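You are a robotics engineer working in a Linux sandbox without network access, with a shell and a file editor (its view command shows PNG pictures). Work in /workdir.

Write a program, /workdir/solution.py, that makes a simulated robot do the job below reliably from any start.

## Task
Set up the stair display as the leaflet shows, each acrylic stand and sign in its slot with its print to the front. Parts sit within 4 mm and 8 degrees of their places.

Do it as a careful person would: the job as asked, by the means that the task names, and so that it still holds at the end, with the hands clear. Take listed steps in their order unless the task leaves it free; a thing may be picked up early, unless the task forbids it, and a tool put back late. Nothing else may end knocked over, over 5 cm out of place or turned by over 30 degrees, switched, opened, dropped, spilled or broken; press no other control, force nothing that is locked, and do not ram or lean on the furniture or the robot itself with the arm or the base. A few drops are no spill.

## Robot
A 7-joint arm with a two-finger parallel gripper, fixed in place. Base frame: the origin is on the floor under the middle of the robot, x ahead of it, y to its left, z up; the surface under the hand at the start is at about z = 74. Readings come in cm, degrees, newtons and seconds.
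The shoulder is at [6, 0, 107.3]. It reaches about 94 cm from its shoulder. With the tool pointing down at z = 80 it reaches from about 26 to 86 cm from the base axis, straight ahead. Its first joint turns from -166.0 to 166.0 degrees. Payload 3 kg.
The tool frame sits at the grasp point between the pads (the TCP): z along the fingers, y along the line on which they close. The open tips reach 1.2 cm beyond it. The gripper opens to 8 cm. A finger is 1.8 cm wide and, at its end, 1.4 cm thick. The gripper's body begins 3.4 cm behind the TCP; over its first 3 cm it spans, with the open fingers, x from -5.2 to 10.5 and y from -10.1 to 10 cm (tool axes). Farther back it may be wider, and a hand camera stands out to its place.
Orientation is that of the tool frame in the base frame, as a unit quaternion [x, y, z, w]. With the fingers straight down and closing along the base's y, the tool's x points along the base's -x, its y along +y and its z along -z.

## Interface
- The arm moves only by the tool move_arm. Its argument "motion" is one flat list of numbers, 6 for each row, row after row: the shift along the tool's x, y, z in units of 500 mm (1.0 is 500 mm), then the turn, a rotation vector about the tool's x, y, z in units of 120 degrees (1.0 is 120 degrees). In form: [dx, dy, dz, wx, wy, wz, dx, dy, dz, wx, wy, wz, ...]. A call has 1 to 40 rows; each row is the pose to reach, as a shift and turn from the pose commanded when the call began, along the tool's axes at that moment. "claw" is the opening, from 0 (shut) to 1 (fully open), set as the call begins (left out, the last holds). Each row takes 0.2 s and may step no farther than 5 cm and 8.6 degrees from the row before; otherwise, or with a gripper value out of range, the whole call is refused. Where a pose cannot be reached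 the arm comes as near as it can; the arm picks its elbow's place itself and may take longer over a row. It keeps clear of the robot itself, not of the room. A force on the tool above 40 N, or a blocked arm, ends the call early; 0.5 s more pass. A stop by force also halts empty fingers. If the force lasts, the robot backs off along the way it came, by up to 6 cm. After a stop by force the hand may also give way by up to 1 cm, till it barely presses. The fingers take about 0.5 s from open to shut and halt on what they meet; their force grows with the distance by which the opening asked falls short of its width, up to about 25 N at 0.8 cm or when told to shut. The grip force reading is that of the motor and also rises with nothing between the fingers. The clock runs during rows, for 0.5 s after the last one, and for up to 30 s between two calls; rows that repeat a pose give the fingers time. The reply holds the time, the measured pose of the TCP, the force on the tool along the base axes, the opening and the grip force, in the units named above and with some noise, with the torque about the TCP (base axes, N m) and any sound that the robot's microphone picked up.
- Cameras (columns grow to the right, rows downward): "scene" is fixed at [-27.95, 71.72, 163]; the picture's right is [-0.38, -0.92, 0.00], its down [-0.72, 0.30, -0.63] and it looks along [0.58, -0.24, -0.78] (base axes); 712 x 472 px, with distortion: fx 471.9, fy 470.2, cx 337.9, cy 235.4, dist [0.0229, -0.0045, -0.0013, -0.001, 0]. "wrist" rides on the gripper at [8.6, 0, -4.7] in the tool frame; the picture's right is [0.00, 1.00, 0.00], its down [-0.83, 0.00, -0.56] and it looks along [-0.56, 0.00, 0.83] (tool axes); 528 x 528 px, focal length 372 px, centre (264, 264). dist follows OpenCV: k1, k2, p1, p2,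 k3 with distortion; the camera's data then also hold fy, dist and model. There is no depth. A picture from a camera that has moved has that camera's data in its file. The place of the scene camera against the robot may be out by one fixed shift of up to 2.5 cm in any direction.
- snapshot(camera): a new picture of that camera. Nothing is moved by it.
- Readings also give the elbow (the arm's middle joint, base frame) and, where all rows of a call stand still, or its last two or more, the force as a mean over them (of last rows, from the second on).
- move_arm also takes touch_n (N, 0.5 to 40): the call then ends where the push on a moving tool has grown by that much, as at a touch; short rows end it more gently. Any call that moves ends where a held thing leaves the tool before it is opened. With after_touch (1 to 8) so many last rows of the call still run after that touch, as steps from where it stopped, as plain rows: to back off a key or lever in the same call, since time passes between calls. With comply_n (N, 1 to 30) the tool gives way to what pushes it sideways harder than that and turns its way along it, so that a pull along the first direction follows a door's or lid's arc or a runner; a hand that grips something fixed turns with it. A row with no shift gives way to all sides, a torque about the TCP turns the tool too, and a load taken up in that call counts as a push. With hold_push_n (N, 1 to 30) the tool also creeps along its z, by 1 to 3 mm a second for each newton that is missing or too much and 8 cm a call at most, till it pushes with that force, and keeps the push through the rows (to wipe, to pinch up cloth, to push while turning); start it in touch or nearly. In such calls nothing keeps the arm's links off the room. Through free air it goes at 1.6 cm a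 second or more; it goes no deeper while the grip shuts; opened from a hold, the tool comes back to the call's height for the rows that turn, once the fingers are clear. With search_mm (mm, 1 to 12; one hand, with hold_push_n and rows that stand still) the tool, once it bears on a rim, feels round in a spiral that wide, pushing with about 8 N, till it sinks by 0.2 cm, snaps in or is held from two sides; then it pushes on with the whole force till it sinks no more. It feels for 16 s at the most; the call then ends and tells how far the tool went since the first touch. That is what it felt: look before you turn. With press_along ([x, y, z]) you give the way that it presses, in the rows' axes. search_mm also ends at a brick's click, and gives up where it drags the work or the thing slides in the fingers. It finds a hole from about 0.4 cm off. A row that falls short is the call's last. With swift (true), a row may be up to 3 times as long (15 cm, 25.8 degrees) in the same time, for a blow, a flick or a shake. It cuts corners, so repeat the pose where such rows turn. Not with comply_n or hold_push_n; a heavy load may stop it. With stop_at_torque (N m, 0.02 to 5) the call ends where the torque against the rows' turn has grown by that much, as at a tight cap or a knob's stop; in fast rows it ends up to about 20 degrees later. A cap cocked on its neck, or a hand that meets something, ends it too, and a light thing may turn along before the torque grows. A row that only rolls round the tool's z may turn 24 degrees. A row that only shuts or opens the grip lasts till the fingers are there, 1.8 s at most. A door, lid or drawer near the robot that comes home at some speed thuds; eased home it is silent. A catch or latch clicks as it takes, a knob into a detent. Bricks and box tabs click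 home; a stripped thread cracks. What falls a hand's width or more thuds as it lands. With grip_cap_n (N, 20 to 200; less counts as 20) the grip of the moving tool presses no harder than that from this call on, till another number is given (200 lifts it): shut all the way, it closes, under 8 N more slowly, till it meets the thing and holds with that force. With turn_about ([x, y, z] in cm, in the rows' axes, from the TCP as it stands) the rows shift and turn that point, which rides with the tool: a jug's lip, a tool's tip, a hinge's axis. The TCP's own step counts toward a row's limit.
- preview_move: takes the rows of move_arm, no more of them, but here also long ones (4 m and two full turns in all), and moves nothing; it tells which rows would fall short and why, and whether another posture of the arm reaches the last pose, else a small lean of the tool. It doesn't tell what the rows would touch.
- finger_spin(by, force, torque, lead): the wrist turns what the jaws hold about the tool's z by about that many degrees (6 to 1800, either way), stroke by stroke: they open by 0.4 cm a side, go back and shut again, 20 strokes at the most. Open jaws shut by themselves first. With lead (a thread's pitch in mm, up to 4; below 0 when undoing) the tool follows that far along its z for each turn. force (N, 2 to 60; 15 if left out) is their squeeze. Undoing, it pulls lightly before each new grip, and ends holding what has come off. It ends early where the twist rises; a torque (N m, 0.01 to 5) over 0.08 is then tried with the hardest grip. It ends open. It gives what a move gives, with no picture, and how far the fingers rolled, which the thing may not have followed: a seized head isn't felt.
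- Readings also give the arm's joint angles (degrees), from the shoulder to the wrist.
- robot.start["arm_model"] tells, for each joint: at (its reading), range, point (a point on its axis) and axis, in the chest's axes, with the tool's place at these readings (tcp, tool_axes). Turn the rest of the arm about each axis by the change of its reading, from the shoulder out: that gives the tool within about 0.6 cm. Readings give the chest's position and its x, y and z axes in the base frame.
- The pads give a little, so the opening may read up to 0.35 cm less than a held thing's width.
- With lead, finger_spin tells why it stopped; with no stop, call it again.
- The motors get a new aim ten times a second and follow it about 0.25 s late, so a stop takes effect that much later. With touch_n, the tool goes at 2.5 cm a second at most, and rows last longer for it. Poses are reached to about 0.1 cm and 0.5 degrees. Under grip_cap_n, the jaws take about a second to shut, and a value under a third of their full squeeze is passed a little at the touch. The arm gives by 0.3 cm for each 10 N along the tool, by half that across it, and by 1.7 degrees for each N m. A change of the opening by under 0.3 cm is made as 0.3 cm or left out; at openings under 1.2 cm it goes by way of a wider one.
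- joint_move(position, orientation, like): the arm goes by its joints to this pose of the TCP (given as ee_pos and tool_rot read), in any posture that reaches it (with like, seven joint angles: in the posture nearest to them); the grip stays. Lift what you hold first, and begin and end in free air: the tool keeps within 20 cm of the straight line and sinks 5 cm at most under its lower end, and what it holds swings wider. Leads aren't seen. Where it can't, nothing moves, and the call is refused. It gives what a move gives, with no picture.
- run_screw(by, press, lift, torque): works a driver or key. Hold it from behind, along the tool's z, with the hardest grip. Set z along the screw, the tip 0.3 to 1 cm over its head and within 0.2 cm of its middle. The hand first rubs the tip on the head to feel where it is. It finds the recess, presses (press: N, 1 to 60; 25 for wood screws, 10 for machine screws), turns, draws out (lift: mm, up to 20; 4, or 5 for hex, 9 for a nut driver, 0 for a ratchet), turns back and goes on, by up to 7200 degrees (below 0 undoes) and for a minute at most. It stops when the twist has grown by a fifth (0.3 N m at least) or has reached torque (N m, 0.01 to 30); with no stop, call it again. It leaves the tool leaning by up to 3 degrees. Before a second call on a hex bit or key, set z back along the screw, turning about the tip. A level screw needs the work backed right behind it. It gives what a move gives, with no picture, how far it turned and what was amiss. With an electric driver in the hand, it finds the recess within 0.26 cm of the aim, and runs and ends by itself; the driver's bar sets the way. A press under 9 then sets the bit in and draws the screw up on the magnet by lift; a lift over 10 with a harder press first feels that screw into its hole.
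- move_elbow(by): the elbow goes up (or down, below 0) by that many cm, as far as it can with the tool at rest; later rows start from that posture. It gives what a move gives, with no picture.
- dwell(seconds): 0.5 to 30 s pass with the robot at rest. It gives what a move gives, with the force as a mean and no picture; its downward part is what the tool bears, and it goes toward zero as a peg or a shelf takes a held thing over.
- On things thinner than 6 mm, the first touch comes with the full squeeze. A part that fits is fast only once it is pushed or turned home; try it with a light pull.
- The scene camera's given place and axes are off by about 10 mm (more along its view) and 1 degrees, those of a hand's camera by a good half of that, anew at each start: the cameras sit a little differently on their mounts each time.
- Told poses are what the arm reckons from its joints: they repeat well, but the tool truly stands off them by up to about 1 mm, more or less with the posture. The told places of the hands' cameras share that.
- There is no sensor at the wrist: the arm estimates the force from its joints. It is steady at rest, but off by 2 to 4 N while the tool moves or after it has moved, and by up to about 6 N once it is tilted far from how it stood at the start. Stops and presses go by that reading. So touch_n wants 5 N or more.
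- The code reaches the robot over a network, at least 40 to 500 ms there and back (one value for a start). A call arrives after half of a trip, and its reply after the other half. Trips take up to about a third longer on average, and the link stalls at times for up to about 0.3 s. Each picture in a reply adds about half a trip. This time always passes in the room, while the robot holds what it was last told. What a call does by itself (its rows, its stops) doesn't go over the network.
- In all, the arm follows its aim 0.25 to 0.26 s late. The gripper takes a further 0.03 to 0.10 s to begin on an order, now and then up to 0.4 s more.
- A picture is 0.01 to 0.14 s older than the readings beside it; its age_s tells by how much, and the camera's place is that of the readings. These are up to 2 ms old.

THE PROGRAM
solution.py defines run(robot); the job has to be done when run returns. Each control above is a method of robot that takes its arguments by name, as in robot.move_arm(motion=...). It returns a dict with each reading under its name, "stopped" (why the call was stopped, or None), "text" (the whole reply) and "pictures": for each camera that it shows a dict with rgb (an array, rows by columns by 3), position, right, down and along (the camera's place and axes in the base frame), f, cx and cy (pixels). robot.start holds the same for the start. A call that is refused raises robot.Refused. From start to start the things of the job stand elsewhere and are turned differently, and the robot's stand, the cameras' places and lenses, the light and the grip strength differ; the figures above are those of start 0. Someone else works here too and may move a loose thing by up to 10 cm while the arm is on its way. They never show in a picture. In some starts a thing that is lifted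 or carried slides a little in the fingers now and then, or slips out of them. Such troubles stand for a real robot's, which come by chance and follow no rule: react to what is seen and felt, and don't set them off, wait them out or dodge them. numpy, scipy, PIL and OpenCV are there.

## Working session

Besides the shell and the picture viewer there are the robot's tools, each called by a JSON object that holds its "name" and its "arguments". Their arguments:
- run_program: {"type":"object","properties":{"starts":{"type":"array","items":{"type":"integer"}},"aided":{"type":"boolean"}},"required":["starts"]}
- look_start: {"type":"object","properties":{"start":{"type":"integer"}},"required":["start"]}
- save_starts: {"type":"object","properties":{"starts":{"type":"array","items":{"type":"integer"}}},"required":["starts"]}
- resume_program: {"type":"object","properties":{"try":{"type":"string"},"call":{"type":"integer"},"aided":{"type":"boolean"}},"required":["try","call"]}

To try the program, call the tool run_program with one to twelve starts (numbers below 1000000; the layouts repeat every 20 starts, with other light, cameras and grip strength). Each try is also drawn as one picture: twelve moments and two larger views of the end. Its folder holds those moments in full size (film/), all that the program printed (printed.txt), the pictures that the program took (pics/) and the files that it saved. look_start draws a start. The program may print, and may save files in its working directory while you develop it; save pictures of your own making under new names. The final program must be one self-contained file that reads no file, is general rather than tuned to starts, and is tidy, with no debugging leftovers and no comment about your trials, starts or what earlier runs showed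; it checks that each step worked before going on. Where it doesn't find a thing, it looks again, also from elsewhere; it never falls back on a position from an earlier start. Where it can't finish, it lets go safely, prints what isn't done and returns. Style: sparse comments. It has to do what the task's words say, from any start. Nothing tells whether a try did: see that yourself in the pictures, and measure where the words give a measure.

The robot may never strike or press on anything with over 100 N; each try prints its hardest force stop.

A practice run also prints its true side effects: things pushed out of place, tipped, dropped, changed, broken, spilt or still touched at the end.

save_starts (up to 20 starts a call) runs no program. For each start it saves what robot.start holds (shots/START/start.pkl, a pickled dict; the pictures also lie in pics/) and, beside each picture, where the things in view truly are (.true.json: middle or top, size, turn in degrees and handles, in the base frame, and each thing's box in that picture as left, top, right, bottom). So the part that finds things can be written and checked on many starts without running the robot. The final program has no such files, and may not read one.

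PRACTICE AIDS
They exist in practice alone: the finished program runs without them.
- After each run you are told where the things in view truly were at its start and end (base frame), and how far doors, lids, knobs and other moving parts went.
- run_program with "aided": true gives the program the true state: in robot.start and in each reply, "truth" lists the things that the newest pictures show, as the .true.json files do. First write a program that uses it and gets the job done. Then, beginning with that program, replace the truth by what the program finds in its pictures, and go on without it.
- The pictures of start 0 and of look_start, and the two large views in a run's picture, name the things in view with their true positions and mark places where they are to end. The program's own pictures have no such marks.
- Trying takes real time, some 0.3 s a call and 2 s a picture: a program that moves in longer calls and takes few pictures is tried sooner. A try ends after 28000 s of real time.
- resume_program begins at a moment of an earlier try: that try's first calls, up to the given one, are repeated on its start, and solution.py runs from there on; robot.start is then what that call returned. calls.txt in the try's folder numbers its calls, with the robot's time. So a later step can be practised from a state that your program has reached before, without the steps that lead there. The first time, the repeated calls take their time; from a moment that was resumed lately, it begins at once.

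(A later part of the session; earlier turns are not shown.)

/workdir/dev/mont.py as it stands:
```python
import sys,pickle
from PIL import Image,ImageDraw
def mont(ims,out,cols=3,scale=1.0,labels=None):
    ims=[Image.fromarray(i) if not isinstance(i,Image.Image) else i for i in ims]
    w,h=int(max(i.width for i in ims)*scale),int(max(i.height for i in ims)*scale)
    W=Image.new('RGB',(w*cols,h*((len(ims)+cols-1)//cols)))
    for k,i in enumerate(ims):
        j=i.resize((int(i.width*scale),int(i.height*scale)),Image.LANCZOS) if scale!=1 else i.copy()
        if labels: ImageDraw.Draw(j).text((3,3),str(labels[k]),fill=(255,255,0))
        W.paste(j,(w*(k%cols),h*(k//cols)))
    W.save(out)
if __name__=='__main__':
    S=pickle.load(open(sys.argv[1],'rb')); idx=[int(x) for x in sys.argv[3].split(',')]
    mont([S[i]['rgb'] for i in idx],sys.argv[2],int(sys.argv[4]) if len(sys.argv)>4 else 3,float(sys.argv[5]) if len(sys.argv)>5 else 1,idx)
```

```bash
cd /workdir; cat dev/src/60_hand* dev/src/70_find*
```

```text
# ---------------------------------------------------------------- moving about and looking

class Trouble(Exception):
    """A step did not work; what is known of the things has been brought up to date."""


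class Dropped(Trouble):
    pass


class Relief:
    """Heights of the known things, widened by a margin."""

    def __init__(self, points):
        self.height = np.full((300, 300), TABLE)
        np.maximum.at(self.height, self.cells(points), points[:, 2])
        self.height = maximum_filter(self.height, 5)

    @staticmethod
    def cells(points):
        return tuple(np.moveaxis(np.clip(points[..., :2] + 150, 0, 299).astype(int), -1, 0))

    def lift(self, tools, points):
        """How far each pose has to rise for the hand, with these points on it, to pass over everything."""
        tools = np.array(tools)
        ring = np.array([(0, 0, -7), (5, 0, -4), (-5, 0, -4), (0, 5, -4), (0, -5, -4)])
        points = np.concatenate([points @ tools[:, :3, :3].transpose(0, 2, 1) + tools[:, None, :3, 3],
                                 (forearm_balls(tools)[:, :, None] + ring).reshape(len(tools), -1, 3)], 1)
        return np.maximum((self.height[self.cells(points)] + 1.8 - points[..., 2]).max(1), 0)


class Hand:
    """The arm with its camera, moving among the known things."""

    def __init__(self, robot, world):
        self.robot, self.world, self.arm = robot, world, Arm(robot)
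        self.camera = inv(self.arm.tool) @ View(robot.start["pictures"]["wrist"]).told
        self.mount, self.balance = np.eye(4), np.ones(3)
        self.held, self.hold, self.grip = None, None, None

    def snap(self):
        view = View(self.robot.snapshot(camera="wrist")["pictures"]["wrist"], self.mount, self.balance)
        view.tool = view.told @ inv(self.camera)
        view.hand = [Body("finger", FINGER, ("black",), view.tool @ turn(Z, a) @ shift(0, self.arm.gap / 2, 0))
                     for a in (0, 180)]
        if self.held:
            self.held.T = view.tool @ inv(self.hold)
        return view

    def bulk(self, gap):
        points = hand_points(gap)
        return np.vstack([points, apply(inv(self.hold), self.held.shape.points[::7])]) if self.held else points

    def relief(self):
        return Relief(self.world.points(self.held))

    def above(self, T, gap):
        return shift(0, 0, self.relief().lift([T], self.bulk(gap))[0]) @ T

    def route(self, A, B, gap, q7=None):
        """Straight up, over whatever is in the way, and straight down."""
        path = swing(A, B, q7)
        z = np.array([T[2, 3] for T in path])
        high = z + self.relief().lift(path, self.bulk(gap))
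        high = (high - .4 * abs(np.arange(len(z)) - np.arange(len(z))[:, None])).max(1)
        high = np.minimum(np.maximum.accumulate(high), np.maximum.accumulate(high[::-1])[::-1])
        return [shift(0, 0, h - T[2, 3]) @ T for T, h in zip(path, high)]

    def run(self, poses, gap=None, **options):
        reached = self.arm.run(poses, gap, **options)
        if self.held:
            self.held.T = self.arm.tool @ inv(self.hold)
            if self.arm.gap < self.grip.width - .3 - .1 * self.grip.width or "left the tool" in (self.arm.stopped or ""):
                raise Dropped(f"the {self.held.name} slipped out of the fingers")
        return reached

    def line(self, T, step=2.0, **options):
        return self.run(paced([self.arm.aim, T], step, step), **options)

    def travel(self, T, gap=None):
        start = self.arm.aim
        path = self.route(start, T, max(self.arm.gap, gap or 0), self.arm.joints[6])
        legs = [([start, path[0]], 2.5), (path, 3.2 if self.held else 4.5), ([path[-1], T], 1.4)]
        rows = [row for leg, step in legs if max(apart(leg[0], leg[-1])) > .05 for row in paced(leg, step, 1.6)]
        if not self.run(rows + [T], gap):
            blocked = self.arm.stopped
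            self.line(shift(0, 0, 3) @ self.arm.aim)
            raise Trouble(f"the arm did not get there ({blocked})")

    def look(self, target, distance, elevation, bearing=None, unlike=()):
        """A view of a point, from near the bearing if one is given, and from none like those in unlike."""
        bearings, tips = np.meshgrid(np.arange(0, 360, 15) + (bearing or 0), (0, -10, -20, -30, 10))
        bearings, tips = bearings.ravel(), tips.ravel()
        cameras = [pose(target) @ turn(Z, b - 90) @ turn(X, -90 - elevation - tip) @ turn(Z, 180) @ shift(0, 0, -distance)
                   for b, tip in zip(bearings, tips)]
        tools = np.array(cameras) @ inv(self.camera @ self.mount)
        lift = self.relief().lift(tools, self.bulk(8))
        tools[:, 2, 3] += lift
        cost = strain(tools) + (lift / 3) ** 2 + (tips / 8) ** 2 + [apart(T, self.arm.aim)[1] / 200 for T in tools]
        if bearing is not None:
            cost += (wrap(bearings - bearing) / 12) ** 2
        for view in unlike:
            cost += (np.clip(85 - abs(wrap(bearings - view.bearing)), 0, None) / 25) ** 2
        for i in np.argsort(cost)[:min(4, np.isfinite(cost).sum())]:
            try:
                self.travel(tools[i], None if self.held else 8)
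            except Dropped:
                raise
            except Trouble:
                continue
            view = self.snap()
            view.bearing = bearings[i]
            return view
        raise Trouble("no place to look from")


# ---------------------------------------------------------------- finding things

STILL = (.07, .07, .03, .05, .05, .2)
NUDGED = (.4, .4, .04, .05, .05, 1.2)
SHIFTED = (1.5, 1.5, .04, .05, .05, 4)


def polar(bearing, radius):
    return np.array([SHOULDER[0], SHOULDER[1], TABLE]) + rot(np.radians(bearing) * Z) @ (radius, 0, 0)


def bearing_of(point):
    return np.degrees(np.arctan2(point[1] - SHOULDER[1], point[0] - SHOULDER[0]))


def upright_frame(body):
    """A frame at a body's middle with z up and x along the body."""
    return level(pose(body.middle, body.T[:3, :3]), body.middle[2])


class Finder:
    def __init__(self, hand, world):
        self.hand, self.world = hand, world

    def refit(self, body, views, *sigmas, least=.45):
        """Fits a body with all that rides on it, and takes the result if it is good."""
        group = self.world.group(body)
        found = least_move(group, views, self.world.known(*group), upright_frame(body), sigmas or (STILL, NUDGED))
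        if found.quality < least or found.count < 15:
            return False
        self.world.move(body, found.move)
        return True

    def detect(self, body, guesses, views, sigma=(.8, .8, .25, .3, .3, 2.5), least=.42):
        """Puts a body, with what rides on it, at the guess that fits the pictures best."""
        was = body.T
        riders = [(b, inv(was) @ b.T) for b in self.world.group(body)] if was is not None else [(body, np.eye(4))]
        others = self.world.known(*[b for b, _ in riders])
        best, most = None, least - .12
        for T in guesses:
            centre = apply(T, body.shape.middle)[None]
            near = sorted(views, key=lambda v: np.linalg.norm(v.project(centre) - (264, 220)))[:2]
            found = fit([b.at(T @ local) for b, local in riders], near[:1 + (body.shape is LEAFLET)], others,
                        upright_frame(body.at(T)), sigma)
            if found.quality > most and found.first > least and found.count > 40:
                best, most = found.move @ T, found.quality
        if best is not None:
            for b, local in riders:
                b.T = best @ local
        return best is not None

    def guesses(self, body, views, centre, reach):
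        low, high = centre[:2] - reach, centre[:2] + reach
        if body.shape is LEAFLET:
            chart = Chart(views, TABLE + 1, low, high)
            white, other = chart.of("white"), chart.without("white")
            found = chart.match([(white, (41, 2, 0, 1.3)), (other, (41, 1.5, 0, -1)), (chart.of("table"), (44, 3, 0, -2)),
                                 (other, (49, 2, 0, 1), (44, 2, 0, 1))], 4, 5, 360)
            return [T @ turn(X, 60) for T in found]
        chart = Chart(views, TABLE + np.ptp(body.shape.corners[:, 2]), low, high)
        free = chart.free_of([b for b in self.world.known(body) if b.host is None])
        if body.shape is SHELF:
            return chart.blocks(SHELF, free * chart.of("teal"), chart.without("teal"), 3)
        inside = free * np.minimum(chart.of("wood") + .8 * chart.without("wood", "table"), 1)
        found = chart.blocks(body.shape, inside, chart.of("table", "pink") + .3 * chart.without("wood", "table", "pink"), 4)
        return [T @ turn(Z, a) for T in found for a in (0, 180)]

    def table_bearing(self):
        scene = View(self.hand.robot.start["pictures"]["scene"])
        points = np.array([polar(b, r) for b in range(-130, 131, 3) for r in range(45, 90, 3)])
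        pixels = scene.project(points)
        weight = (likeness(scene.colours(pixels[None])[0], ("table", "teal")) > .5) * scene.within(pixels)
        return bearing_of(weight @ points / weight.sum()) if weight.any() else 0.0

    def survey(self):
        hand, world = self.hand, self.world
        middle = self.table_bearing()
        hand.line(shift(0, 0, max(0, 112 - hand.arm.aim[2, 3])) @ hand.arm.aim, 4)
        views, missing = [], [world.base, world.leaflet, world.tray, *world.shelves, world.rack]
        for bearings, radius in (((-39, -13, 13, 39), 69), ((64, -64), 64), ((-52, -26, 0, 26, 52), 78), ((90, -90), 60)):
            views += [hand.look(polar(middle + b, radius), 54, 68, middle + b) for b in bearings]
            missing = self.spot(missing, views)
            if not missing:
                break
        else:
            raise Trouble("could not find the " + ", ".join(b.name for b in missing))
        near = []
        for distance, elevation in ((34, 62), (26, 78), (30, 60), (24, 70)):
            near.append(hand.look(world.base.T[:3, 3], distance, elevation, unlike=near))
        for doubt in (1, .25):
            hand.mount, world.base.T = calibrate(world.base, views + near, hand.mount, doubt)
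        for body in (world.leaflet, world.tray, world.rack, *world.shelves):
            self.refit(body, views + near, (.6, .6, .3, .3, .3, 1.5), least=.3)
            if body is not world.leaflet:
                world.move(body, level(body.T, TABLE + np.ptp(body.shape.corners[:, 2])) @ inv(body.T))
        chart = Chart(views, TABLE, (-95, -95), (100, 95))
        cells = np.argwhere(cv2.blur(chart.of("table"), (29, 29))[::4, ::4] > .62)
        world.bare = chart.low + 2 * cells
        self.identify()
        self.orient_panels()

    def spot(self, missing, views):
        """Looks for things in the survey's pictures; gives back those not found."""
        world = self.world

        def detect(body):
            return self.detect(body, self.guesses(body, views, polar(0, 0), 104), views)

        if world.base in missing:
            if not self.detect(world.base, self.guesses(world.base, views, polar(0, 0), 104), views, (1, 1, .6, 1, 1, 2.5)):
                return missing
            self.balance(views)
            for doubt in (1, .4):
                self.hand.mount, world.base.T = calibrate(world.base, views, self.hand.mount, doubt)
        left = []
        for body in missing:
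            if body is world.tray:
                body.T = np.eye(4)
                world.plate.sit(next(s for s in world.seats(world.plate) if s.slot == "tray"))
                for k, part in enumerate(world.stands):
                    part.sit(next(s for s in world.seats(part) if s.slot == ("tray", k)))
            if body is world.rack:
                body.T = np.eye(4)
                for side, part in zip((-1, 1), world.panels):
                    part.sit(next(s for s in world.seats(part) if s.slot == ("rack", side)))
            if body is not world.base and not detect(body):
                for b in world.group(body):
                    b.T = None
                left.append(body)
        return left

    def balance(self, views):
        points = np.mgrid[-8:8:.5, -6:6:.5, :1].reshape(3, -1).T
        wood = np.log(np.median(np.vstack([face_colours(self.world.base, v, [], points) for v in views]), axis=0) + 6)
        gain = np.exp(np.array([PAINTS["wood"][0], 0, PAINTS["wood"][1]]) - wood + wood[1])
        self.hand.balance = self.hand.balance * gain
        for v in views:
            v.rgb = v.rgb * np.float32(gain)

    def identify(self):
        """Tells the stands in the tray apart by their prints."""
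        world = self.world
        seats = [p.seat for p in world.stands]
        points = np.mgrid[-.9:1:.2, 2.4:4.3:.2, .25:.26].reshape(3, -1).T
        score = np.zeros((9, 9))
        for distance, elevation, side in ((30, 52, 0), (28, 48, 25), (28, 48, -25)):
            view = self.hand.look(apply(world.tray.T, np.array([0, -3, 2])), distance, elevation,
                                  heading(world.tray.T) + 90 + side)
            self.refit(world.tray, [view], NUDGED, least=.3)
            for k, there in enumerate(world.stands):
                colours = face_colours(there, view, [], points)
                score[:, k] += [likeness(colours, p.paints[1:]).sum() / len(points) for p in world.stands]
            parts, places = linear_sum_assignment(-score)
            if score[parts, places].min() > .2:
                break
        for part, k in zip(world.stands, places):
            part.sit(seats[k])

    def orient_panels(self):
        world = self.world
        views = [self.hand.look(apply(world.rack.T, 3 * Z), 32, 62, bearing_of(world.rack.middle))]
        for part in world.panels:
            ways = [s for s in world.seats(part) if s.slot == part.seat.slot]
            part.sit(max(ways, key=lambda s: fit([part.at(s.T)], views, world.known(part), s.T, np.full(6, .3)).quality))
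        self.refit(world.rack, views, NUDGED, least=.3)

    def locate(self, body, view):
        """Brings the pose of a body, and of what it stands in, up to date. True if it has hardly moved."""
        root, was = body.root, body.T
        if not (self.refit(root, [view]) or self.refit(root, [view], SHIFTED, least=.6)):
            self.relocate(root)
            return False
        return apart(was, body.T)[0] < .4 and apart(was, body.T)[1] < 2

    def relocate(self, body):
        """Finds a body again that is no longer where it was."""
        views = []
        for distance in (42, 46, 36):
            views.append(self.hand.look(body.middle, distance, 75, unlike=views))
            if body in self.world.parts and body.shape is not SHELF:
                break
            guesses = [body.T] + self.guesses(body, views, body.middle, 40)
            if distance == 36:
                guesses += [shift(x, y, 0) @ body.T for x in range(-10, 11, 4) for y in range(-10, 11, 4)]
            if self.detect(body, guesses, views, (1.2, 1.2, .1, .1, .1, 4), .55):
                return
        if body not in self.world.parts:
            raise Trouble(f"the {body.name} is not where it was")
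        self.search(body, body.middle, views)

    def search(self, part, centre, views=()):
        """Finds a part that has fallen, however it lies."""
        hand, world = self.hand, self.world
        part.T = part.seat = part.host = None
        part.doubts = 0.0
        views, target = list(views), np.array([centre[0], centre[1], TABLE + 3])
        reach = 14 + part.shape.radius / 2
        for attempt in range(3):
            size = 24 + part.shape.radius
            for distance, elevation in ((size + 8 * attempt, 72), (size + 8 * attempt, 55), (size, 55 - 8 * attempt)):
                views.append(hand.look(target, distance, elevation, unlike=views[-2:]))
            for body in world.known(world.leaflet):
                if body.host is None:
                    self.refit(body, views[-3:])
            T, quality = self.pose_from(part, views[-5:], target, reach + 9 * attempt)
            if T is None:
                continue
            target = apply(T, part.shape.middle)
            close = []
            for elevation in (70, 50):
                close.append(hand.look(target, 15 + part.shape.radius, elevation, unlike=close))
            views += close
            T, quality = self.pose_from(part, views[-5:], target, 4, [T])
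            if T is not None and quality > .42:
                part.T = T
                self.settle(part)
                return
        raise Trouble(f"the {part.name} is not to be seen")

    def pose_from(self, part, views, centre, reach, guesses=()):
        others = self.world.known(part)
        evidence = [Evidence(v, part.paints, others) for v in views]
        places = seeds(evidence, centre, reach)
        levels = np.array([TABLE] + [b.corners[:, 2].max() for b in others if b.shape in (BASE, TRAY, SHELF)])
        found = [T for T, _ in silhouette_search(part.shape, evidence, places, levels)] if places else []
        found += [s.T for s in self.world.seats(part) if any(np.linalg.norm(part.at(s.T).middle - p) < 3 for p in places)]
        best, most = None, .25
        middle = part.shape.middle
        for T in [*guesses, *found]:
            for flip in (0, 180):
                guess = part.at(T @ shift(*middle) @ turn(Y, flip) @ shift(*-middle))
                result = fit([guess], views, others, upright_frame(guess), np.r_[.3, .3, .3, np.ones(3) * 20 / part.shape.radius])
                guess.T = result.move @ guess.T
                quality = result.quality * min(1, result.count / 60)
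                if part.shape not in (PANEL, SHELF):
                    front, back = (printed_share(guess, views, others, side) for side in (1, -1))
                    quality -= .2 * (front is not None and front < .1) + .2 * (back is not None and back > .1)
                if quality > most:
                    best, most = guess.T, quality
        return best, most

    def settle(self, part):
        """Takes a part as seated, or as lying flat, where it is that near to it."""
        world = self.world
        if part.shape is SHELF and part.T[2, 2] < 0:
            part.T = part.T @ shift(0, 0, -1) @ turn(X, 180)
        for seat in world.seats(part):
            if np.linalg.norm(part.corners - part.at(seat.T).corners, axis=1).max() < .4:
                part.sit(seat)
                return
        if abs(part.T[2, 2]) > np.cos(np.radians(15 / part.shape.radius)):
            centre = part.middle
            for host in [None] + [b for b in world.known(part) if b.shape in (BASE, TRAY, RACK, SHELF)]:
                z = (host.corners[:, 2].max() if host else TABLE) + np.ptp(part.shape.corners[:, 2]) / 2
                if abs(z - centre[2]) < .2 and (not host or host.shape.distance(apply(inv(host.T), centre[None] - .7 * Z)) < .1):
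                    flat = level(part.T, z) @ turn(X, 180 * (part.T[2, 2] < 0))
                    part.T = pose((centre[0], centre[1], z), flat[:3, :3]) @ shift(*-part.shape.middle)
```

```bash
cd /workdir; cat dev/src/80_job* dev/debug.py; cat dev/lg.sh dev/shot.py dev/t14.py
```

```text
# ---------------------------------------------------------------- the job

# In the leaflet's order: what goes in, and the slots that it may go in.
GOALS = ([("side panel", [("groove", -1), ("groove", 1)])] * 2
         + [("shelf", [("step", k)]) for k in range(3)]
         + [(ROWS[k][j], [("shelf", k, j)]) for k, order in ((2, (0, 1, 2)), (1, (0, 1, 2)), (0, (0, 2, 1))) for j in order]
         + [("name plate", ["front"])])


class Job:
    def __init__(self, robot):
        self.world = World()
        self.hand = Hand(robot, self.world)
        self.arm = self.hand.arm
        self.finder = Finder(self.hand, self.world)
        self.failures = [0] * len(GOALS)

    def unfinished(self):
        left = []
        for i, (name, slots) in enumerate(GOALS):
            done = sum(bool(p and p.seat.proper) for p in map(self.world.holder, slots))
            if done <= GOALS[:i].count(GOALS[i]):
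                left.append(i)
        return left

    def work(self):
        self.finder.survey()
        for _ in range(3):
            while self.advance():
                pass
            if self.inspect():
                break

    def advance(self):
        """Tries the next step that is open and not given up; False if there is none."""
        left = self.unfinished()
        for i in left:
            waits = any(GOALS[k][0] in ("side panel", "shelf") and GOALS[k] != GOALS[i] for k in left if k < i)
            if self.failures[i] < 10 and not waits:
                self.failures[i] += 1
                try:
                    self.install(*GOALS[i])
                except Trouble as trouble:
                    print(f"{GOALS[i][0]}: {trouble}")
                    self.recover(trouble)
                return True
        return False

    def recover(self, trouble):
        hand = self.hand
        for _ in range(3):
            try:
                if isinstance(trouble, Dropped):
                    part, centre = hand.held, hand.held.middle
                    hand.held = part.T = None
                    hand.line(shift(0, 0, 8) @ self.arm.aim)
                    self.finder.search(part, centre)
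                elif hand.held:
                    self.set_down()
                return
            except Trouble as further:
                print(further)
                trouble = further

    def install(self, name, slots):
        world = self.world
        parts = [p for p in world.parts if p.name == name and not (p.seat and p.seat.proper)]
        for part in parts:
            if part.T is None:
                self.finder.search(part, world.base.middle)

        def goals(part):
            return [s for s in world.seats(part) if s.proper and s.slot in slots]

        for ways in (world.steps, world.detours):
            steps = sorted([s for p in parts for s in ways(p, goals(p))], key=lambda s: s.cost)
            step = next((s for s in steps[:12] if self.within_reach(s)), None)
            if step:
                break
        else:
            raise Trouble("no way to grip it")
        self.pick(step)
        self.put(step.seat, step.release)
        self.check(step.part)

    def within_reach(self, step):
        grip = GRIPS[step.part.shape][step.grip]
        pick, put = step.part.T @ grip.tool, step.seat.T @ step.release @ grip.tool
        path = [*self.hand.route(self.arm.aim, pick, 8, self.arm.joints[6]), *[pick] * 4, *self.hand.route(pick, put, 8), put]
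        return self.arm.can_follow(path)

    def opening(self, part, T, width):
        """The widest useful opening that the things round a tool pose leave room for."""
        gaps = np.clip(width + np.array([1.6, 1.2, .9, .7, .55]), 1.3, 8)
        room = clearance(np.array([T] * len(gaps)), gaps, self.world.points(part), part.corners[:, 2].min())
        return gaps[np.argmax(room >= min(.45, room.max() - .03))]

    def pick(self, step):
        hand, arm, part = self.hand, self.arm, step.part
        grip, planned = GRIPS[part.shape][step.grip], part.T
        gap = self.opening(part, part.T @ grip.tool, grip.width)
        for _ in range(3):
            T = hand.above(part.T @ grip.tool, gap)
            top = max(b.corners[:, 2].max() for b in self.world.group(part.root))
            hand.travel(shift(0, 0, max(0, top + 3.5 - T[2, 3])) @ T, gap)
            view = hand.snap()
            steady = self.finder.locate(part, view)
            if apart(planned, part.T)[0] > 1 or apart(planned, part.T)[1] > 4:
                raise Trouble("it has been moved")
            if steady:
                break
        if part.host and not self.finder.refit(part, [view], (.04, .04, .04, .5, .5, .3), least=.25):
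            self.finder.search(part, part.middle)
            raise Trouble("it was not in its slot")
        T = part.T @ grip.tool
        hand.line(shift(0, 0, arm.aim[2, 3] - T[2, 3]) @ T)
        thin = grip.flat and part.shape is not SHELF
        if hand.line(shift(0, 0, .4 * thin) @ T, .5, touch_n=8) and thin and not hand.line(shift(0, 0, -.15) @ T, .1, touch_n=5):
            hand.line(shift(0, 0, .04) @ arm.aim)
        reached = arm.tool[2, 3] - T[2, 3] < .3
        if not reached or not -.4 < arm.grip(0) - grip.width < .3:
            part.doubts = part.doubts + 1.5 * np.array([max(apart(g.tool, grip.tool) * np.array([1, .1])) < 1.2
                                                        for g in GRIPS[part.shape]])
            arm.grip(gap)
            hand.line(hand.above(arm.aim, gap))
            raise Trouble("the grip missed" if reached else "something is in the fingers' way")
        error = inv(T) @ arm.tool
        hand.held, hand.grip = part, grip
        hand.hold = grip.tool @ pose(error[:3, 3] * (1, 0, 1), rot(rotvec(error) * Y))
        part.seat = part.host = None
        part.doubts = 0.0
        hand.line(shift(0, 0, 1.5) @ arm.aim, .6)

    def see_held(self, view):
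        """Corrects how the part sits in the fingers; it may have slid."""
        hand = self.hand
        part, across = hand.held, view.tool[:3, 1]
        up = unit(Z - across * across[2])
        frame = pose(view.tool[:3, 3], np.array([np.cross(across, up), across, up]).T)
        loose = 3 if hand.grip.flat and part.shape is not SHELF else 1
        sigmas = (.05 * loose, .04, .05, .4, loose, .4), (.06 * loose, .04, .4, .4, 2, .4), (.3 * loose, .05, .6, .6, 8, .6)
        found = least_move([part], [view], self.world.known(part), frame, sigmas)
        if found.quality > .45:
            part.T = found.move @ part.T
            hand.hold = inv(part.T) @ view.tool

    def put(self, seat, release):
        hand, arm, part = self.hand, self.arm, self.hand.held
        short = release[1, 3]
        entry = seat.depth - short

        def tool(height):
            return shift(0, 0, height) @ seat.T @ release @ hand.hold

        def look():
            view = hand.snap()
            self.see_held(view)
            return not seat.host or self.finder.locate(seat.host, view)

        for _ in range(3):
            hand.travel(hand.above(tool(entry), arm.gap))
            if look():
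                break
        else:
            raise Trouble("its place is not clear to see")
        for nudge in ((0, 0), (0, 0), (.12, 0), (-.12, 0), (0, .12), (0, -.12)):
            height = arm.aim[2, 3] - tool(0)[2, 3]
            hand.line(tool(height))
            if height > entry + 2 or height < entry + .6:
                if not hand.line(tool(entry + 1), .5, touch_n=8):
                    raise Trouble("something is in the way")
                if not look():
                    raise Trouble("its place has moved")
            off = pose(rot(np.radians(heading(seat.T)) * Z) @ (*nudge, 0))
            hand.line(off @ tool(entry + .45), .5)
            if self.insert(off @ tool(0), entry, .12 if not short else 0):
                break
            hand.line(shift(0, 0, .5) @ arm.aim, .5)
        else:
            raise Trouble("it does not go in")
        self.let_go()
        part.sit(seat)

    def insert(self, goal, entry, beyond):
        """Lowers the part by touch; True if it went far enough in to be let go."""
        arm, left = self.arm, np.inf
        for force in (7, 10, 10):
            through = self.hand.line(shift(0, 0, goal[2, 3] - beyond - arm.aim[2, 3]) @ arm.aim, .16, touch_n=force)
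            left, before = arm.tool[2, 3] - goal[2, 3], left
            if through or left < .15 or left > before - .08:
                break
        return left < max(entry - .45, .2) or not entry

    def let_go(self):
        hand, part = self.hand, self.hand.held
        gap = self.opening(part, self.arm.tool, hand.grip.width)
        hand.held = None
        self.arm.grip(gap)
        hand.line(shift(0, 0, 1) @ hand.above(self.arm.aim, gap), 1.5)

    def set_down(self):
        """Puts what the hand holds in the handiest safe place."""
        world, part = self.world, self.hand.held
        wanted = np.array([g is self.hand.grip for g in GRIPS[part.shape]])
        seats = [s for s in world.seats(part) if not s.proper] + world.table_seats(part)
        costs = [world.costs(part, s.T, world.points(part), wanted).min() + apart(s.T, part.T)[1] / 90 for s in seats]
        if not np.isfinite(min(costs, default=np.inf)):
            raise Trouble(f"no place for the {part.name}")
        self.put(seats[np.argmin(costs)], np.eye(4))
        self.check(part)

    def fault(self, part, views):
        """How a seated part is off: None if it sits well, 'high' if it has to go farther in, else 'lost'."""
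        there = part.at(part.seat.T)
        others = self.world.known(*self.world.group(part))
        sigmas = np.array([(.05, .05, .06, .7, .7, .4), (.1, .1, .45, 3, 2, 1.5)]) * (1 if part.host else 4)
        found = least_move([there], views, others, upright_frame(there), sigmas)
        if found.quality < .35:
            return "lost"
        if part.host is None:
            part.T = found.move @ there.T
            return None
        rise = (apply(found.move, there.corners) - there.corners)[:, 2]
        if rise.max() > .25:
            part.T = found.move @ there.T
            return "high"
        return None

    def check(self, part):
        """Makes sure that a part sits in its seat, pressing it home if need be."""
        hand, finder = self.hand, self.finder
        views = [hand.snap()]
        for attempt in range(4):
            if part.host:
                finder.refit(part.root, views)
            fault = self.fault(part, views)
            if fault is None:
                if part.host:
                    part.sit(part.seat)
                else:
                    part.seat = None
                    finder.settle(part)
                return
            if attempt == 0:
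                views.append(hand.look(part.middle, 17 + part.shape.radius, 55))
            elif fault == "high" and attempt < 3:
                self.press(part)
                views = [hand.snap()]
            else:
                break
        finder.search(part, part.middle)
        if not part.seat:
            raise Trouble("it did not stay in its slot")

    def press(self, part):
        hand, seated = self.hand, part.at(part.seat.T)
        top = part.shape.high[1]
        spots = {SHELF: [(-8.7, 0, 0), (8.7, 0, 0)], PANEL: [(-.2, 7.6, 0), (5, top, 0)]}.get(part.shape, [(0, top, 0)])
        for spot in np.array(spots, float):
            point = apply(part.T, spot)
            point[2] = apply(seated.T, spot)[2]
            tools = np.array([pose(point) @ turn(Z, heading(seated.T) + a) @ turn(Y, t) @ DOWN @ shift(0, 0, -1.2)
                              for a in range(0, 360, 90) for t in (0, 15, -15)])
            room = clearance(tools, [0] * len(tools), self.world.points(part))
            cost = strain(tools) + np.where(room > .1, 3 * (1 - room), np.inf) + 9 * (1 + tools[:, 2, 2])
            if np.isfinite(cost.min()):
                T = tools[cost.argmin()]
                above = shift(0, 0, 1) @ hand.above(T, 0)
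                hand.travel(above, 0)
                hand.line(shift(0, 0, -.1) @ T, .25, touch_n=10)
                hand.line(above)

    def inspect(self):
        """Looks the whole display over; True if all that was put in is still in place."""
        world, base = self.world, self.world.base
        centre = apply(base.T, np.array([0, 0, 6]))
        views = [self.hand.look(centre, 34, 52, heading(base.T) + 90)]
        views.append(self.hand.look(centre, 34, 65, unlike=views))
        self.finder.refit(base, views)
        before = self.unfinished()
        for part in world.parts:
            if part.seat and part.seat.proper and self.fault(part, views):
                try:
                    self.hand.look(part.middle, 17 + part.shape.radius, 55)
                    self.check(part)
                except Trouble as trouble:
                    print(f"{part.name}: {trouble}")
        return self.unfinished() == before

    def withdraw(self):
        hand, arm = self.hand, self.arm
        if hand.held:
            hand.line(shift(0, 0, TABLE - hand.held.corners[:, 2].min()) @ arm.aim, .5, touch_n=6)
            self.let_go()
        hand.line(shift(0, 0, max(0, 104 - arm.aim[2, 3])) @ arm.aim)


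def run(robot):
    job = Job(robot)
    for stage in (job.work, job.withdraw):
        try:
            stage()
        except (Trouble, robot.Refused) as trouble:
            print(trouble)
    left = [GOALS[i][0] for i in job.unfinished()]
    print("Not in place: " + ", ".join(left) if left else "The display is set up.")


# ---- development only
import pickle as _pk, time as _tm, traceback as _tb, builtins as _bi
_log = open("log.txt", "w", buffering=1); _shots = []; _state = {"clock": 0, "calls": 0, "truth": None}
def _p(*a): _bi.print(f"[{_state['calls']} {_state['clock']:.0f}s p{len(_shots)}]", *a, file=_log)
def print(*a): _p("PRINT", *a); _bi.print(*a)
def _f(T): return f"{T[:3,3].round(2)} {np.degrees(rotvec(T)).round(1)}"
def _wrap(cls, name, post=None, pre=None):
    old = getattr(cls, name)
    def new(self, *a, **k):
        if pre: pre(self, *a, **k)
        r = old(self, *a, **k)
        if post: post(self, r, *a, **k)
        return r
    setattr(cls, name, new)
class _Robot:
    def __init__(s, r): s.r = r; s.start = r.start; s.Refused = r.Refused
    def __getattr__(s, n):
        def call(**k):
            o = getattr(s.r, n)(**k); _state["calls"] += 1; _state["clock"] = o.get("clock", _state["clock"])
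            if n == "snapshot": _state["truth"] = o.get("truth"); _state["pic"] = o["pictures"]
            if n == "preview_move" and "fall short" in o["text"]: _p("preview", o["text"][:260])
            if o.get("stopped") or "heard" in o.get("text", ""): _p("  stop:", (o.get("stopped") or "")[:60], [l for l in o["text"].split("\n") if "heard" in l], o.get("ee_pos"), o.get("contact_force"), o.get("finger_gap"))
            return o
        return call
def _snap(self, v):
    w = self.world
    _shots.append(dict(pic=_state["pic"]["wrist"], mount=self.mount, balance=self.balance, tool=v.tool, gap=self.arm.gap, truth=_state["truth"], call=_state["calls"],
        poses=[b.T for b in w.bodies], held=w.bodies.index(self.held) if self.held else None,
        seats=[(p.seat.slot, p.seat.proper, p.seat.local) if p.seat else None for p in w.parts]))
    if not _state["truth"] is None and self.held:
        t = min([t for t in _state["truth"] if self.held.name.split()[-1] in t["name"]] or [None], key=lambda t: t and np.linalg.norm(t["centre"] - self.held.middle))
        if t: _p("  held truth-est", (t["centre"] - self.held.middle).round(2), "tilt", t["tilt"])
_wrap(Hand, "snap", _snap)
_fit = least_move
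def least_move(bodies, views, others, frame, sigma):
    r = _fit(bodies, views, others, frame, sigma)
    if _state.get("quiet", 0) == 0: _p(f"  fit {bodies[0].name}+{len(bodies)-1} v{len(views)} q{r.quality:.2f}/{r.first:.2f} n{r.count}", _f(inv(frame) @ r.move @ frame))
    return r
def _quiet(cls, name):
    old = getattr(cls, name)
    def new(*a, **k):
        _state["quiet"] = _state.get("quiet", 0) + 1
        try: return old(*a, **k)
        finally: _state["quiet"] -= 1
    setattr(cls, name, new)
for _n in ("survey", "detect", "pose_from"): _quiet(Finder, _n)
_wrap(Finder, "survey", lambda s, r: _p("survey mount", _f(s.hand.mount), "base", _f(s.world.base.T), "bare", len(s.world.bare), [p.seat.slot[1] for p in s.world.stands]))
_wrap(Finder, "detect", lambda s, r, b, *a, **k: _p("detect", b.name, r and _f(b.T)))
_wrap(Finder, "pose_from", lambda s, r, b, *a, **k: _p("pose_from", b.name, r[0] is not None and _f(r[0] @ shift(*b.shape.middle)), round(r[1], 2)))
def _step(s, st):
    g = GRIPS[st.part.shape][st.grip]; A, B = st.part.T @ g.tool, st.seat.T @ st.release @ g.tool
    _p(f"STEP {st.part.name} c{st.cost:.1f} w{g.width:.1f} tcp{g.tool[:3,3].round(1)} tilt{np.degrees(np.arccos(min(1,-A[2,2]))):.0f}/{np.degrees(np.arccos(min(1,-B[2,2]))):.0f} -> {st.seat.slot} {st.seat.proper} rel{st.release[1,3]:.1f}/{np.degrees(rotvec(st.release)[0]):.0f}")
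_wrap(Job, "pick", lambda s, r, st: _p("  picked gap", s.arm.gap, "q", s.arm.joints.round()), _step)
_wrap(Job, "insert", lambda s, r, goal, entry, beyond: _p("  insert", r, "left", round(s.arm.tool[2, 3] - goal[2, 3], 2), "of", round(entry, 2), "off", (inv(goal) @ s.arm.tool)[:2, 3].round(2), s.arm.force))
_wrap(Job, "fault", lambda s, r, p, v: r and _p("  fault", p.name, r))
_wrap(Job, "press", None, lambda s, p: _p("PRESS", p.name))
_wrap(Job, "inspect", None, lambda s: _p("INSPECT"))
_wrap(Finder, "search", lambda s, r, p, *a: _p("found", p.name, _f(p.T @ shift(*p.shape.middle)), p.seat and p.seat.slot, [t for t in _state["truth"] or [] if p.name.split()[-1] in t["name"] and np.linalg.norm(t["centre"] - p.middle) < 8]), lambda s, p, c, *a: _p("SEARCH", p.name, np.round(c, 1)))
_run = run
def run(robot):
    t = _tm.time()
    try: _run(_Robot(robot))
    except Exception: _p(_tb.format_exc()); _bi.print(_tb.format_exc()[-600:])
    for s in _shots: s["pic"] = dict(s["pic"], rgb=cv2.imencode(".png", s["pic"]["rgb"])[1])
    _pk.dump(_shots, open("shots.pkl", "wb")); _p("real", round(_tm.time() - t), "cpu", round(_tm.process_time()))
#!/bin/bash
# lg.sh run [grep-v pattern]
cat /workdir/runs/$1*/log.txt | cut -c1-190 | sed 's/stopped in row/row/; s/the force on the tool changed by as much a\?/touch/; s/  */ /g; s/\[ /[/g; s/ \]/]/g' | grep -v -E "${2:-^$}"
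# python3 dev/shot.py run out idx,idx [scale] [cols] [crop x0,y0,x1,y1]
exec(open('/workdir/dev/tv.py').read())
def restore(s):
    pic=dict(s['pic'],rgb=cv2.imdecode(s['pic']['rgb'],1)); v=View(pic,s['mount'],s['balance']); v.tool=s['tool']; v.bearing=0
    v.hand=[Body("finger", FINGER, ("black",), v.tool @ turn(Z, a) @ shift(0, s['gap'] / 2, 0)) for a in (0, 180)]
    w=World()
    for b,T in zip(w.bodies,s['poses']): b.T=T
    for p,st in zip(w.parts,s['seats']):
        if st:
            slot=st[0]; k=slot if isinstance(slot,str) else slot[0]
            host={'groove':w.base,'step':w.base,'front':w.base,'tray':w.tray,'rack':w.rack,None:None}.get(k) if k!='shelf' else w.holder(('step',slot[1]))
            p.seat=Seat(slot,st[1],host,st[2],1.0); p.host=host
    return v,w
def shots(run): return pickle.load(open(glob.glob(f'/workdir/runs/{run}*/shots.pkl')[0],'rb'))
if __name__=='__main__' and len(sys.argv)>3:
    S=shots(sys.argv[1]); idx=[int(i) for i in sys.argv[3].split(',')]
    sc=float(sys.argv[4]) if len(sys.argv)>4 else 1; cols=int(sys.argv[5]) if len(sys.argv)>5 else 2
    ims=[]
    for i in idx:
        v,w=restore(S[i-1]); im=overlay(v,w.known() if not sys.argv[2].startswith('raw') else [],scale=sc)
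        if len(sys.argv)>6:
            x0,y0,x1,y1=[int(float(a)*sc) for a in sys.argv[6].split(',')]; im=im[y0:y1,x0:x1]
        ims.append(im)
    mont(ims,'/workdir/v/'+sys.argv[2]+'.png',cols,1,idx)
exec(open('/workdir/dev/shot.py').read())
# per-edge residuals of the base in views
S=shots(sys.argv[1]); anchor=S[10]['poses'][0]
groups={'L top':(0,-13.5,0),'R top':(0,13.5,0),'F top':(1,-10,0),'B top':(1,10,0),'L bot':(0,-13.5,-2.2),'R bot':(0,13.5,-2.2),'F bot':(1,-10,-2.2),'B bot':(1,10,-2.2),
 'g-11.2':(0,-11.24,0),'g-10.4':(0,-10.36,0),'g10.4':(0,10.36,0),'g11.2':(0,11.24,0),'gF':(1,-6.65,0),'gB':(1,9.05,0),'sF':(1,-8.775,0),'sB':(1,-8.225,0)}
print('   ',*[f'{g:>6}' for g in groups])
for i in map(int,sys.argv[2].split(',')):
    v,w=restore(S[i-1]); v.camera=v.told@S[-1]['mount']; w.base.T=anchor if w.base.T is None else w.base.T; w.move(w.base,anchor@inv(w.base.T))
    p,n,rim=visible_edges(v,w.base,w.known(w.base)); sc,ex=edge_scores(v,w.base.paints,p,n,rim,7)
    k=(sc/(1+(np.clip(ex,-20,20)/5)**2)).argmax(1); o=ex[np.arange(len(k)),k]; q=sc[np.arange(len(k)),k]
    L=apply(inv(w.base.T),p); out=[]
    for g,(ax,val,z) in groups.items():
        m=(abs(L[:,ax]-val)<.003)&(abs(L[:,2]-z)<.003)&(q>.15)
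        out.append(f"{np.median(o[m]):6.1f}" if m.sum() else '      ')
    print(f'{i:3}',*out, np.round(apply(inv(w.base.T),v.eye),0))
```

```bash
cd /workdir; cat dev/tv.py; ls runs; python3 dev/t14.py 012_start0 5,6,7,8,12,13,14,15,16,17,18,19,20,21,22; cat dev/t13.py
```

```text
import sys,pickle,numpy as np,cv2,time
src=''.join(open('/workdir/dev/src/'+f).read() for f in sorted(__import__('os').listdir('/workdir/dev/src')) if f.endswith('.py'))
exec(compile(src,'src','exec'))
sys.path.insert(0,'/workdir/dev')
from mont import mont
def overlay(view,bodies,others=(),scale=2,fitres=None):
    im=cv2.resize(np.clip(view.rgb,0,255).astype(np.uint8),None,fx=scale,fy=scale,interpolation=cv2.INTER_CUBIC)
    for b in bodies:
        p,n,r=visible_edges(view,b,[o for o in (*others,*bodies) if o is not b])
        if not len(p): continue
        sc,ex=edge_scores(view,b.paints,p,n,r,4); q=(sc*np.exp(-(np.clip(ex,-9,9)/1.3)**2)).max(1)
        for u,k in zip(view.project(p),q):
            cv2.circle(im,tuple((((u+.5)*scale-.5)*16).round().astype(int).tolist()),16,(0,255,0) if k>.5 else (255,255,0) if k>.2 else (255,0,0),-1,cv2.LINE_AA,4)
    return im
import glob
def load(f):
    S=pickle.load(open(f,'rb')); t=[t for p in S for t in p['truth'] if t['name']=='display base'][0]
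    base=Body('base',BASE,['wood'],pose(np.add(t['centre'],(0,0,1.1)))@turn(Z,t['yaw']))
    V=[View(p) for p in S]
    M=np.mean([inv(p['tool'])@v.told for v,p in zip(V,S)],0); M=pose(M[:3,3],rot(rotvec(M)))
    for v in V: v.tool=v.told@inv(M)
    m,T,n=calibrate(base,[v for v,p in zip(V,S) if p['tag']=='base' or p is S[1]])
    d=inv(base.T)@T; base.T=T
    for v in V: v.camera=v.told@m
    return S,V,base,m,d
import json
def truth_world(n):
    T=[]
    for f in glob.glob(f'/workdir/shots/{n}/pics/*.true.json'):
        d=json.load(open(f)); d=d if isinstance(d,list) else d.get('things',d)
        T+=[t for t in d if not any(t['name']==u['name'] and t['centre']==u['centre'] for u in T)]
    w=World(); P=lambda t,z: pose((*t['centre'][:2],z))@turn(Z,t['yaw'])
    g=lambda s:[t for t in T if s in t['name']]
    w.base.T=P(g('display base')[0],76.2); w.tray.T=P(g('frog')[0],76)@shift(0,3,0)
    ps=g('panel'); a=P(ps[0],76.2)
    if len(ps)>1: a[:2,3]=np.mean([p['centre'][:2] for p in ps],0)
    else: a=a@shift(0,-3,0)
    w.rack.T=a
    for p,s in zip(w.panels,(-1,1)): p.sit([q for q in w.seats(p) if q.slot==('rack',s)][0])
    for s,t in zip(w.shelves,g('shelf')): s.T=P(t,75)
    for k,nm in enumerate(['bear','star','cat','fish','frog','cloud','bird','rabbit','price']):
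        p=[s for s in w.stands if s.name==nm][0]; p.sit([q for q in w.seats(p) if q.slot==('tray',k)][0])
    w.plate.sit([q for q in w.seats(w.plate) if q.slot=='tray'][0])
    return w
def show(st):
    g=GRIPS[st.part.shape][st.grip]; T=st.seat.T@st.release@g.tool; A=st.part.T@g.tool
    return f"{st.part.name[:6]} c{st.cost:.1f} w{g.width:.1f} tcp{g.tool[:3,3].round(1)} tilt{np.degrees(np.arccos(-A[2,2])):.0f}/{np.degrees(np.arccos(-T[2,2])):.0f} {st.seat.slot} rel{st.release[1,3]:.1f}/{np.degrees(rotvec(st.release)[0]):.0f}"
002_start4
003_start2
004_start2
005_start2
006_start20
006_start21
006_start24
006_start25
006_start26
006_start29
006_start30
006_start32
006_start33
006_start35
006_start36
006_start38
007_start10
007_start14
007_start16
007_start2
007_start4
007_start5
007_start7
007_start8
008_start2
009_start2
010_start2
011_start2
012_start0
012_start30
012_start36
012_start8
     L top  R top  F top  B top  L bot  R bot  F bot  B bot g-11.2 g-10.4  g10.4  g11.2     gF     gB     sF     sB
  5   -0.3    0.2           0.2                 -0.2           0.1   -0.2    0.4   -0.1   -0.1    0.0   -0.1    0.2 [-10. -13.  30.]
  6   -0.3   -0.2    0.1   -0.1                                0.1    0.0    0.1   -0.0   -0.2    0.1   -0.4    0.3 [ 5. -4. 25.]
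  7   -0.1   -0.1   -0.4                                0.1   -0.4    0.1    0.1    0.2    0.4   -0.5    0.4   -0.1 [-6. 14. 26.]
  8   -0.1   -0.5   -0.1   -0.0                               -0.0    0.2   -0.1    0.0   -0.2   -0.2   -0.2    0.3 [ 8.  3. 23.]
 12                         0.1   -6.8                        -1.0                                      -0.2    0.1 [-17.   6.  19.]
 13                         0.3   -0.9                        -0.1                        -0.3   -0.6   -0.3    0.1 [-17.   6.  18.]
 14                  0.5   -0.2   -1.0                         0.0                        -1.0   -0.0   -1.1    0.9 [-17.   6.  18.]
 15                 -0.2   -0.1   -0.8                        -0.2                        -0.3   -0.2   -0.4    0.2 [-17.   6.  18.]
 16                  0.4   -0.2   -0.8                        -0.4    2.3                 -0.9   -0.0   -1.0    0.8 [-17.   6.  18.]
 17                  0.2   -0.2   -4.1                                       0.2   -0.3           0.3   -0.7    0.6 [-18.   6.  21.]
 18                                      -5.6          -2.8                         0.0                             [17. 24. 22.]
 19   -0.6          -0.1                 -1.8          -1.0                  0.1   -0.2   -0.0           0.1    0.2 [16. 19. 34.]
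 20          -0.1          -0.7                                              0.1   -0.0                             [ 1.  2. 28.]
 21          -0.4    0.1                               -1.6                 -0.0    0.4    0.0                      [-6. 25. 28.]
 22   -0.3                               -0.2          -1.3                 -0.1    0.0                         0.3 [15. 19. 23.]
exec(open('/workdir/dev/shot.py').read())
S=shots(sys.argv[1])
for i,s in enumerate(S):
    if s['held'] is None or S[i-1]['held'] is not None: continue
    v,w=restore(s); part=w.bodies[s['held']]
    across=v.tool[:3,1]; up=unit(Z-across*across[2]); frame=pose(v.tool[:3,3],np.array([np.cross(across,up),across,up]).T)
    o=[]
    for dz in (0,.3,.6):
      for sg in ((.05,.04,.05,.4,1,.4),(.06,.04,.4,.4,2,.4)):
        r=fit([part.at(shift(0,0,dz)@part.T)],[v],w.known(part),frame,sg); d=inv(frame)@r.move@frame
        o.append(f"q{r.quality:.2f} x{d[0,3]:5.2f} z{d[2,3]+dz:5.2f} r{np.degrees(rotvec(d))[1]:4.1f}")
    print(i+1,part.name[:5],' | '.join(o))
```

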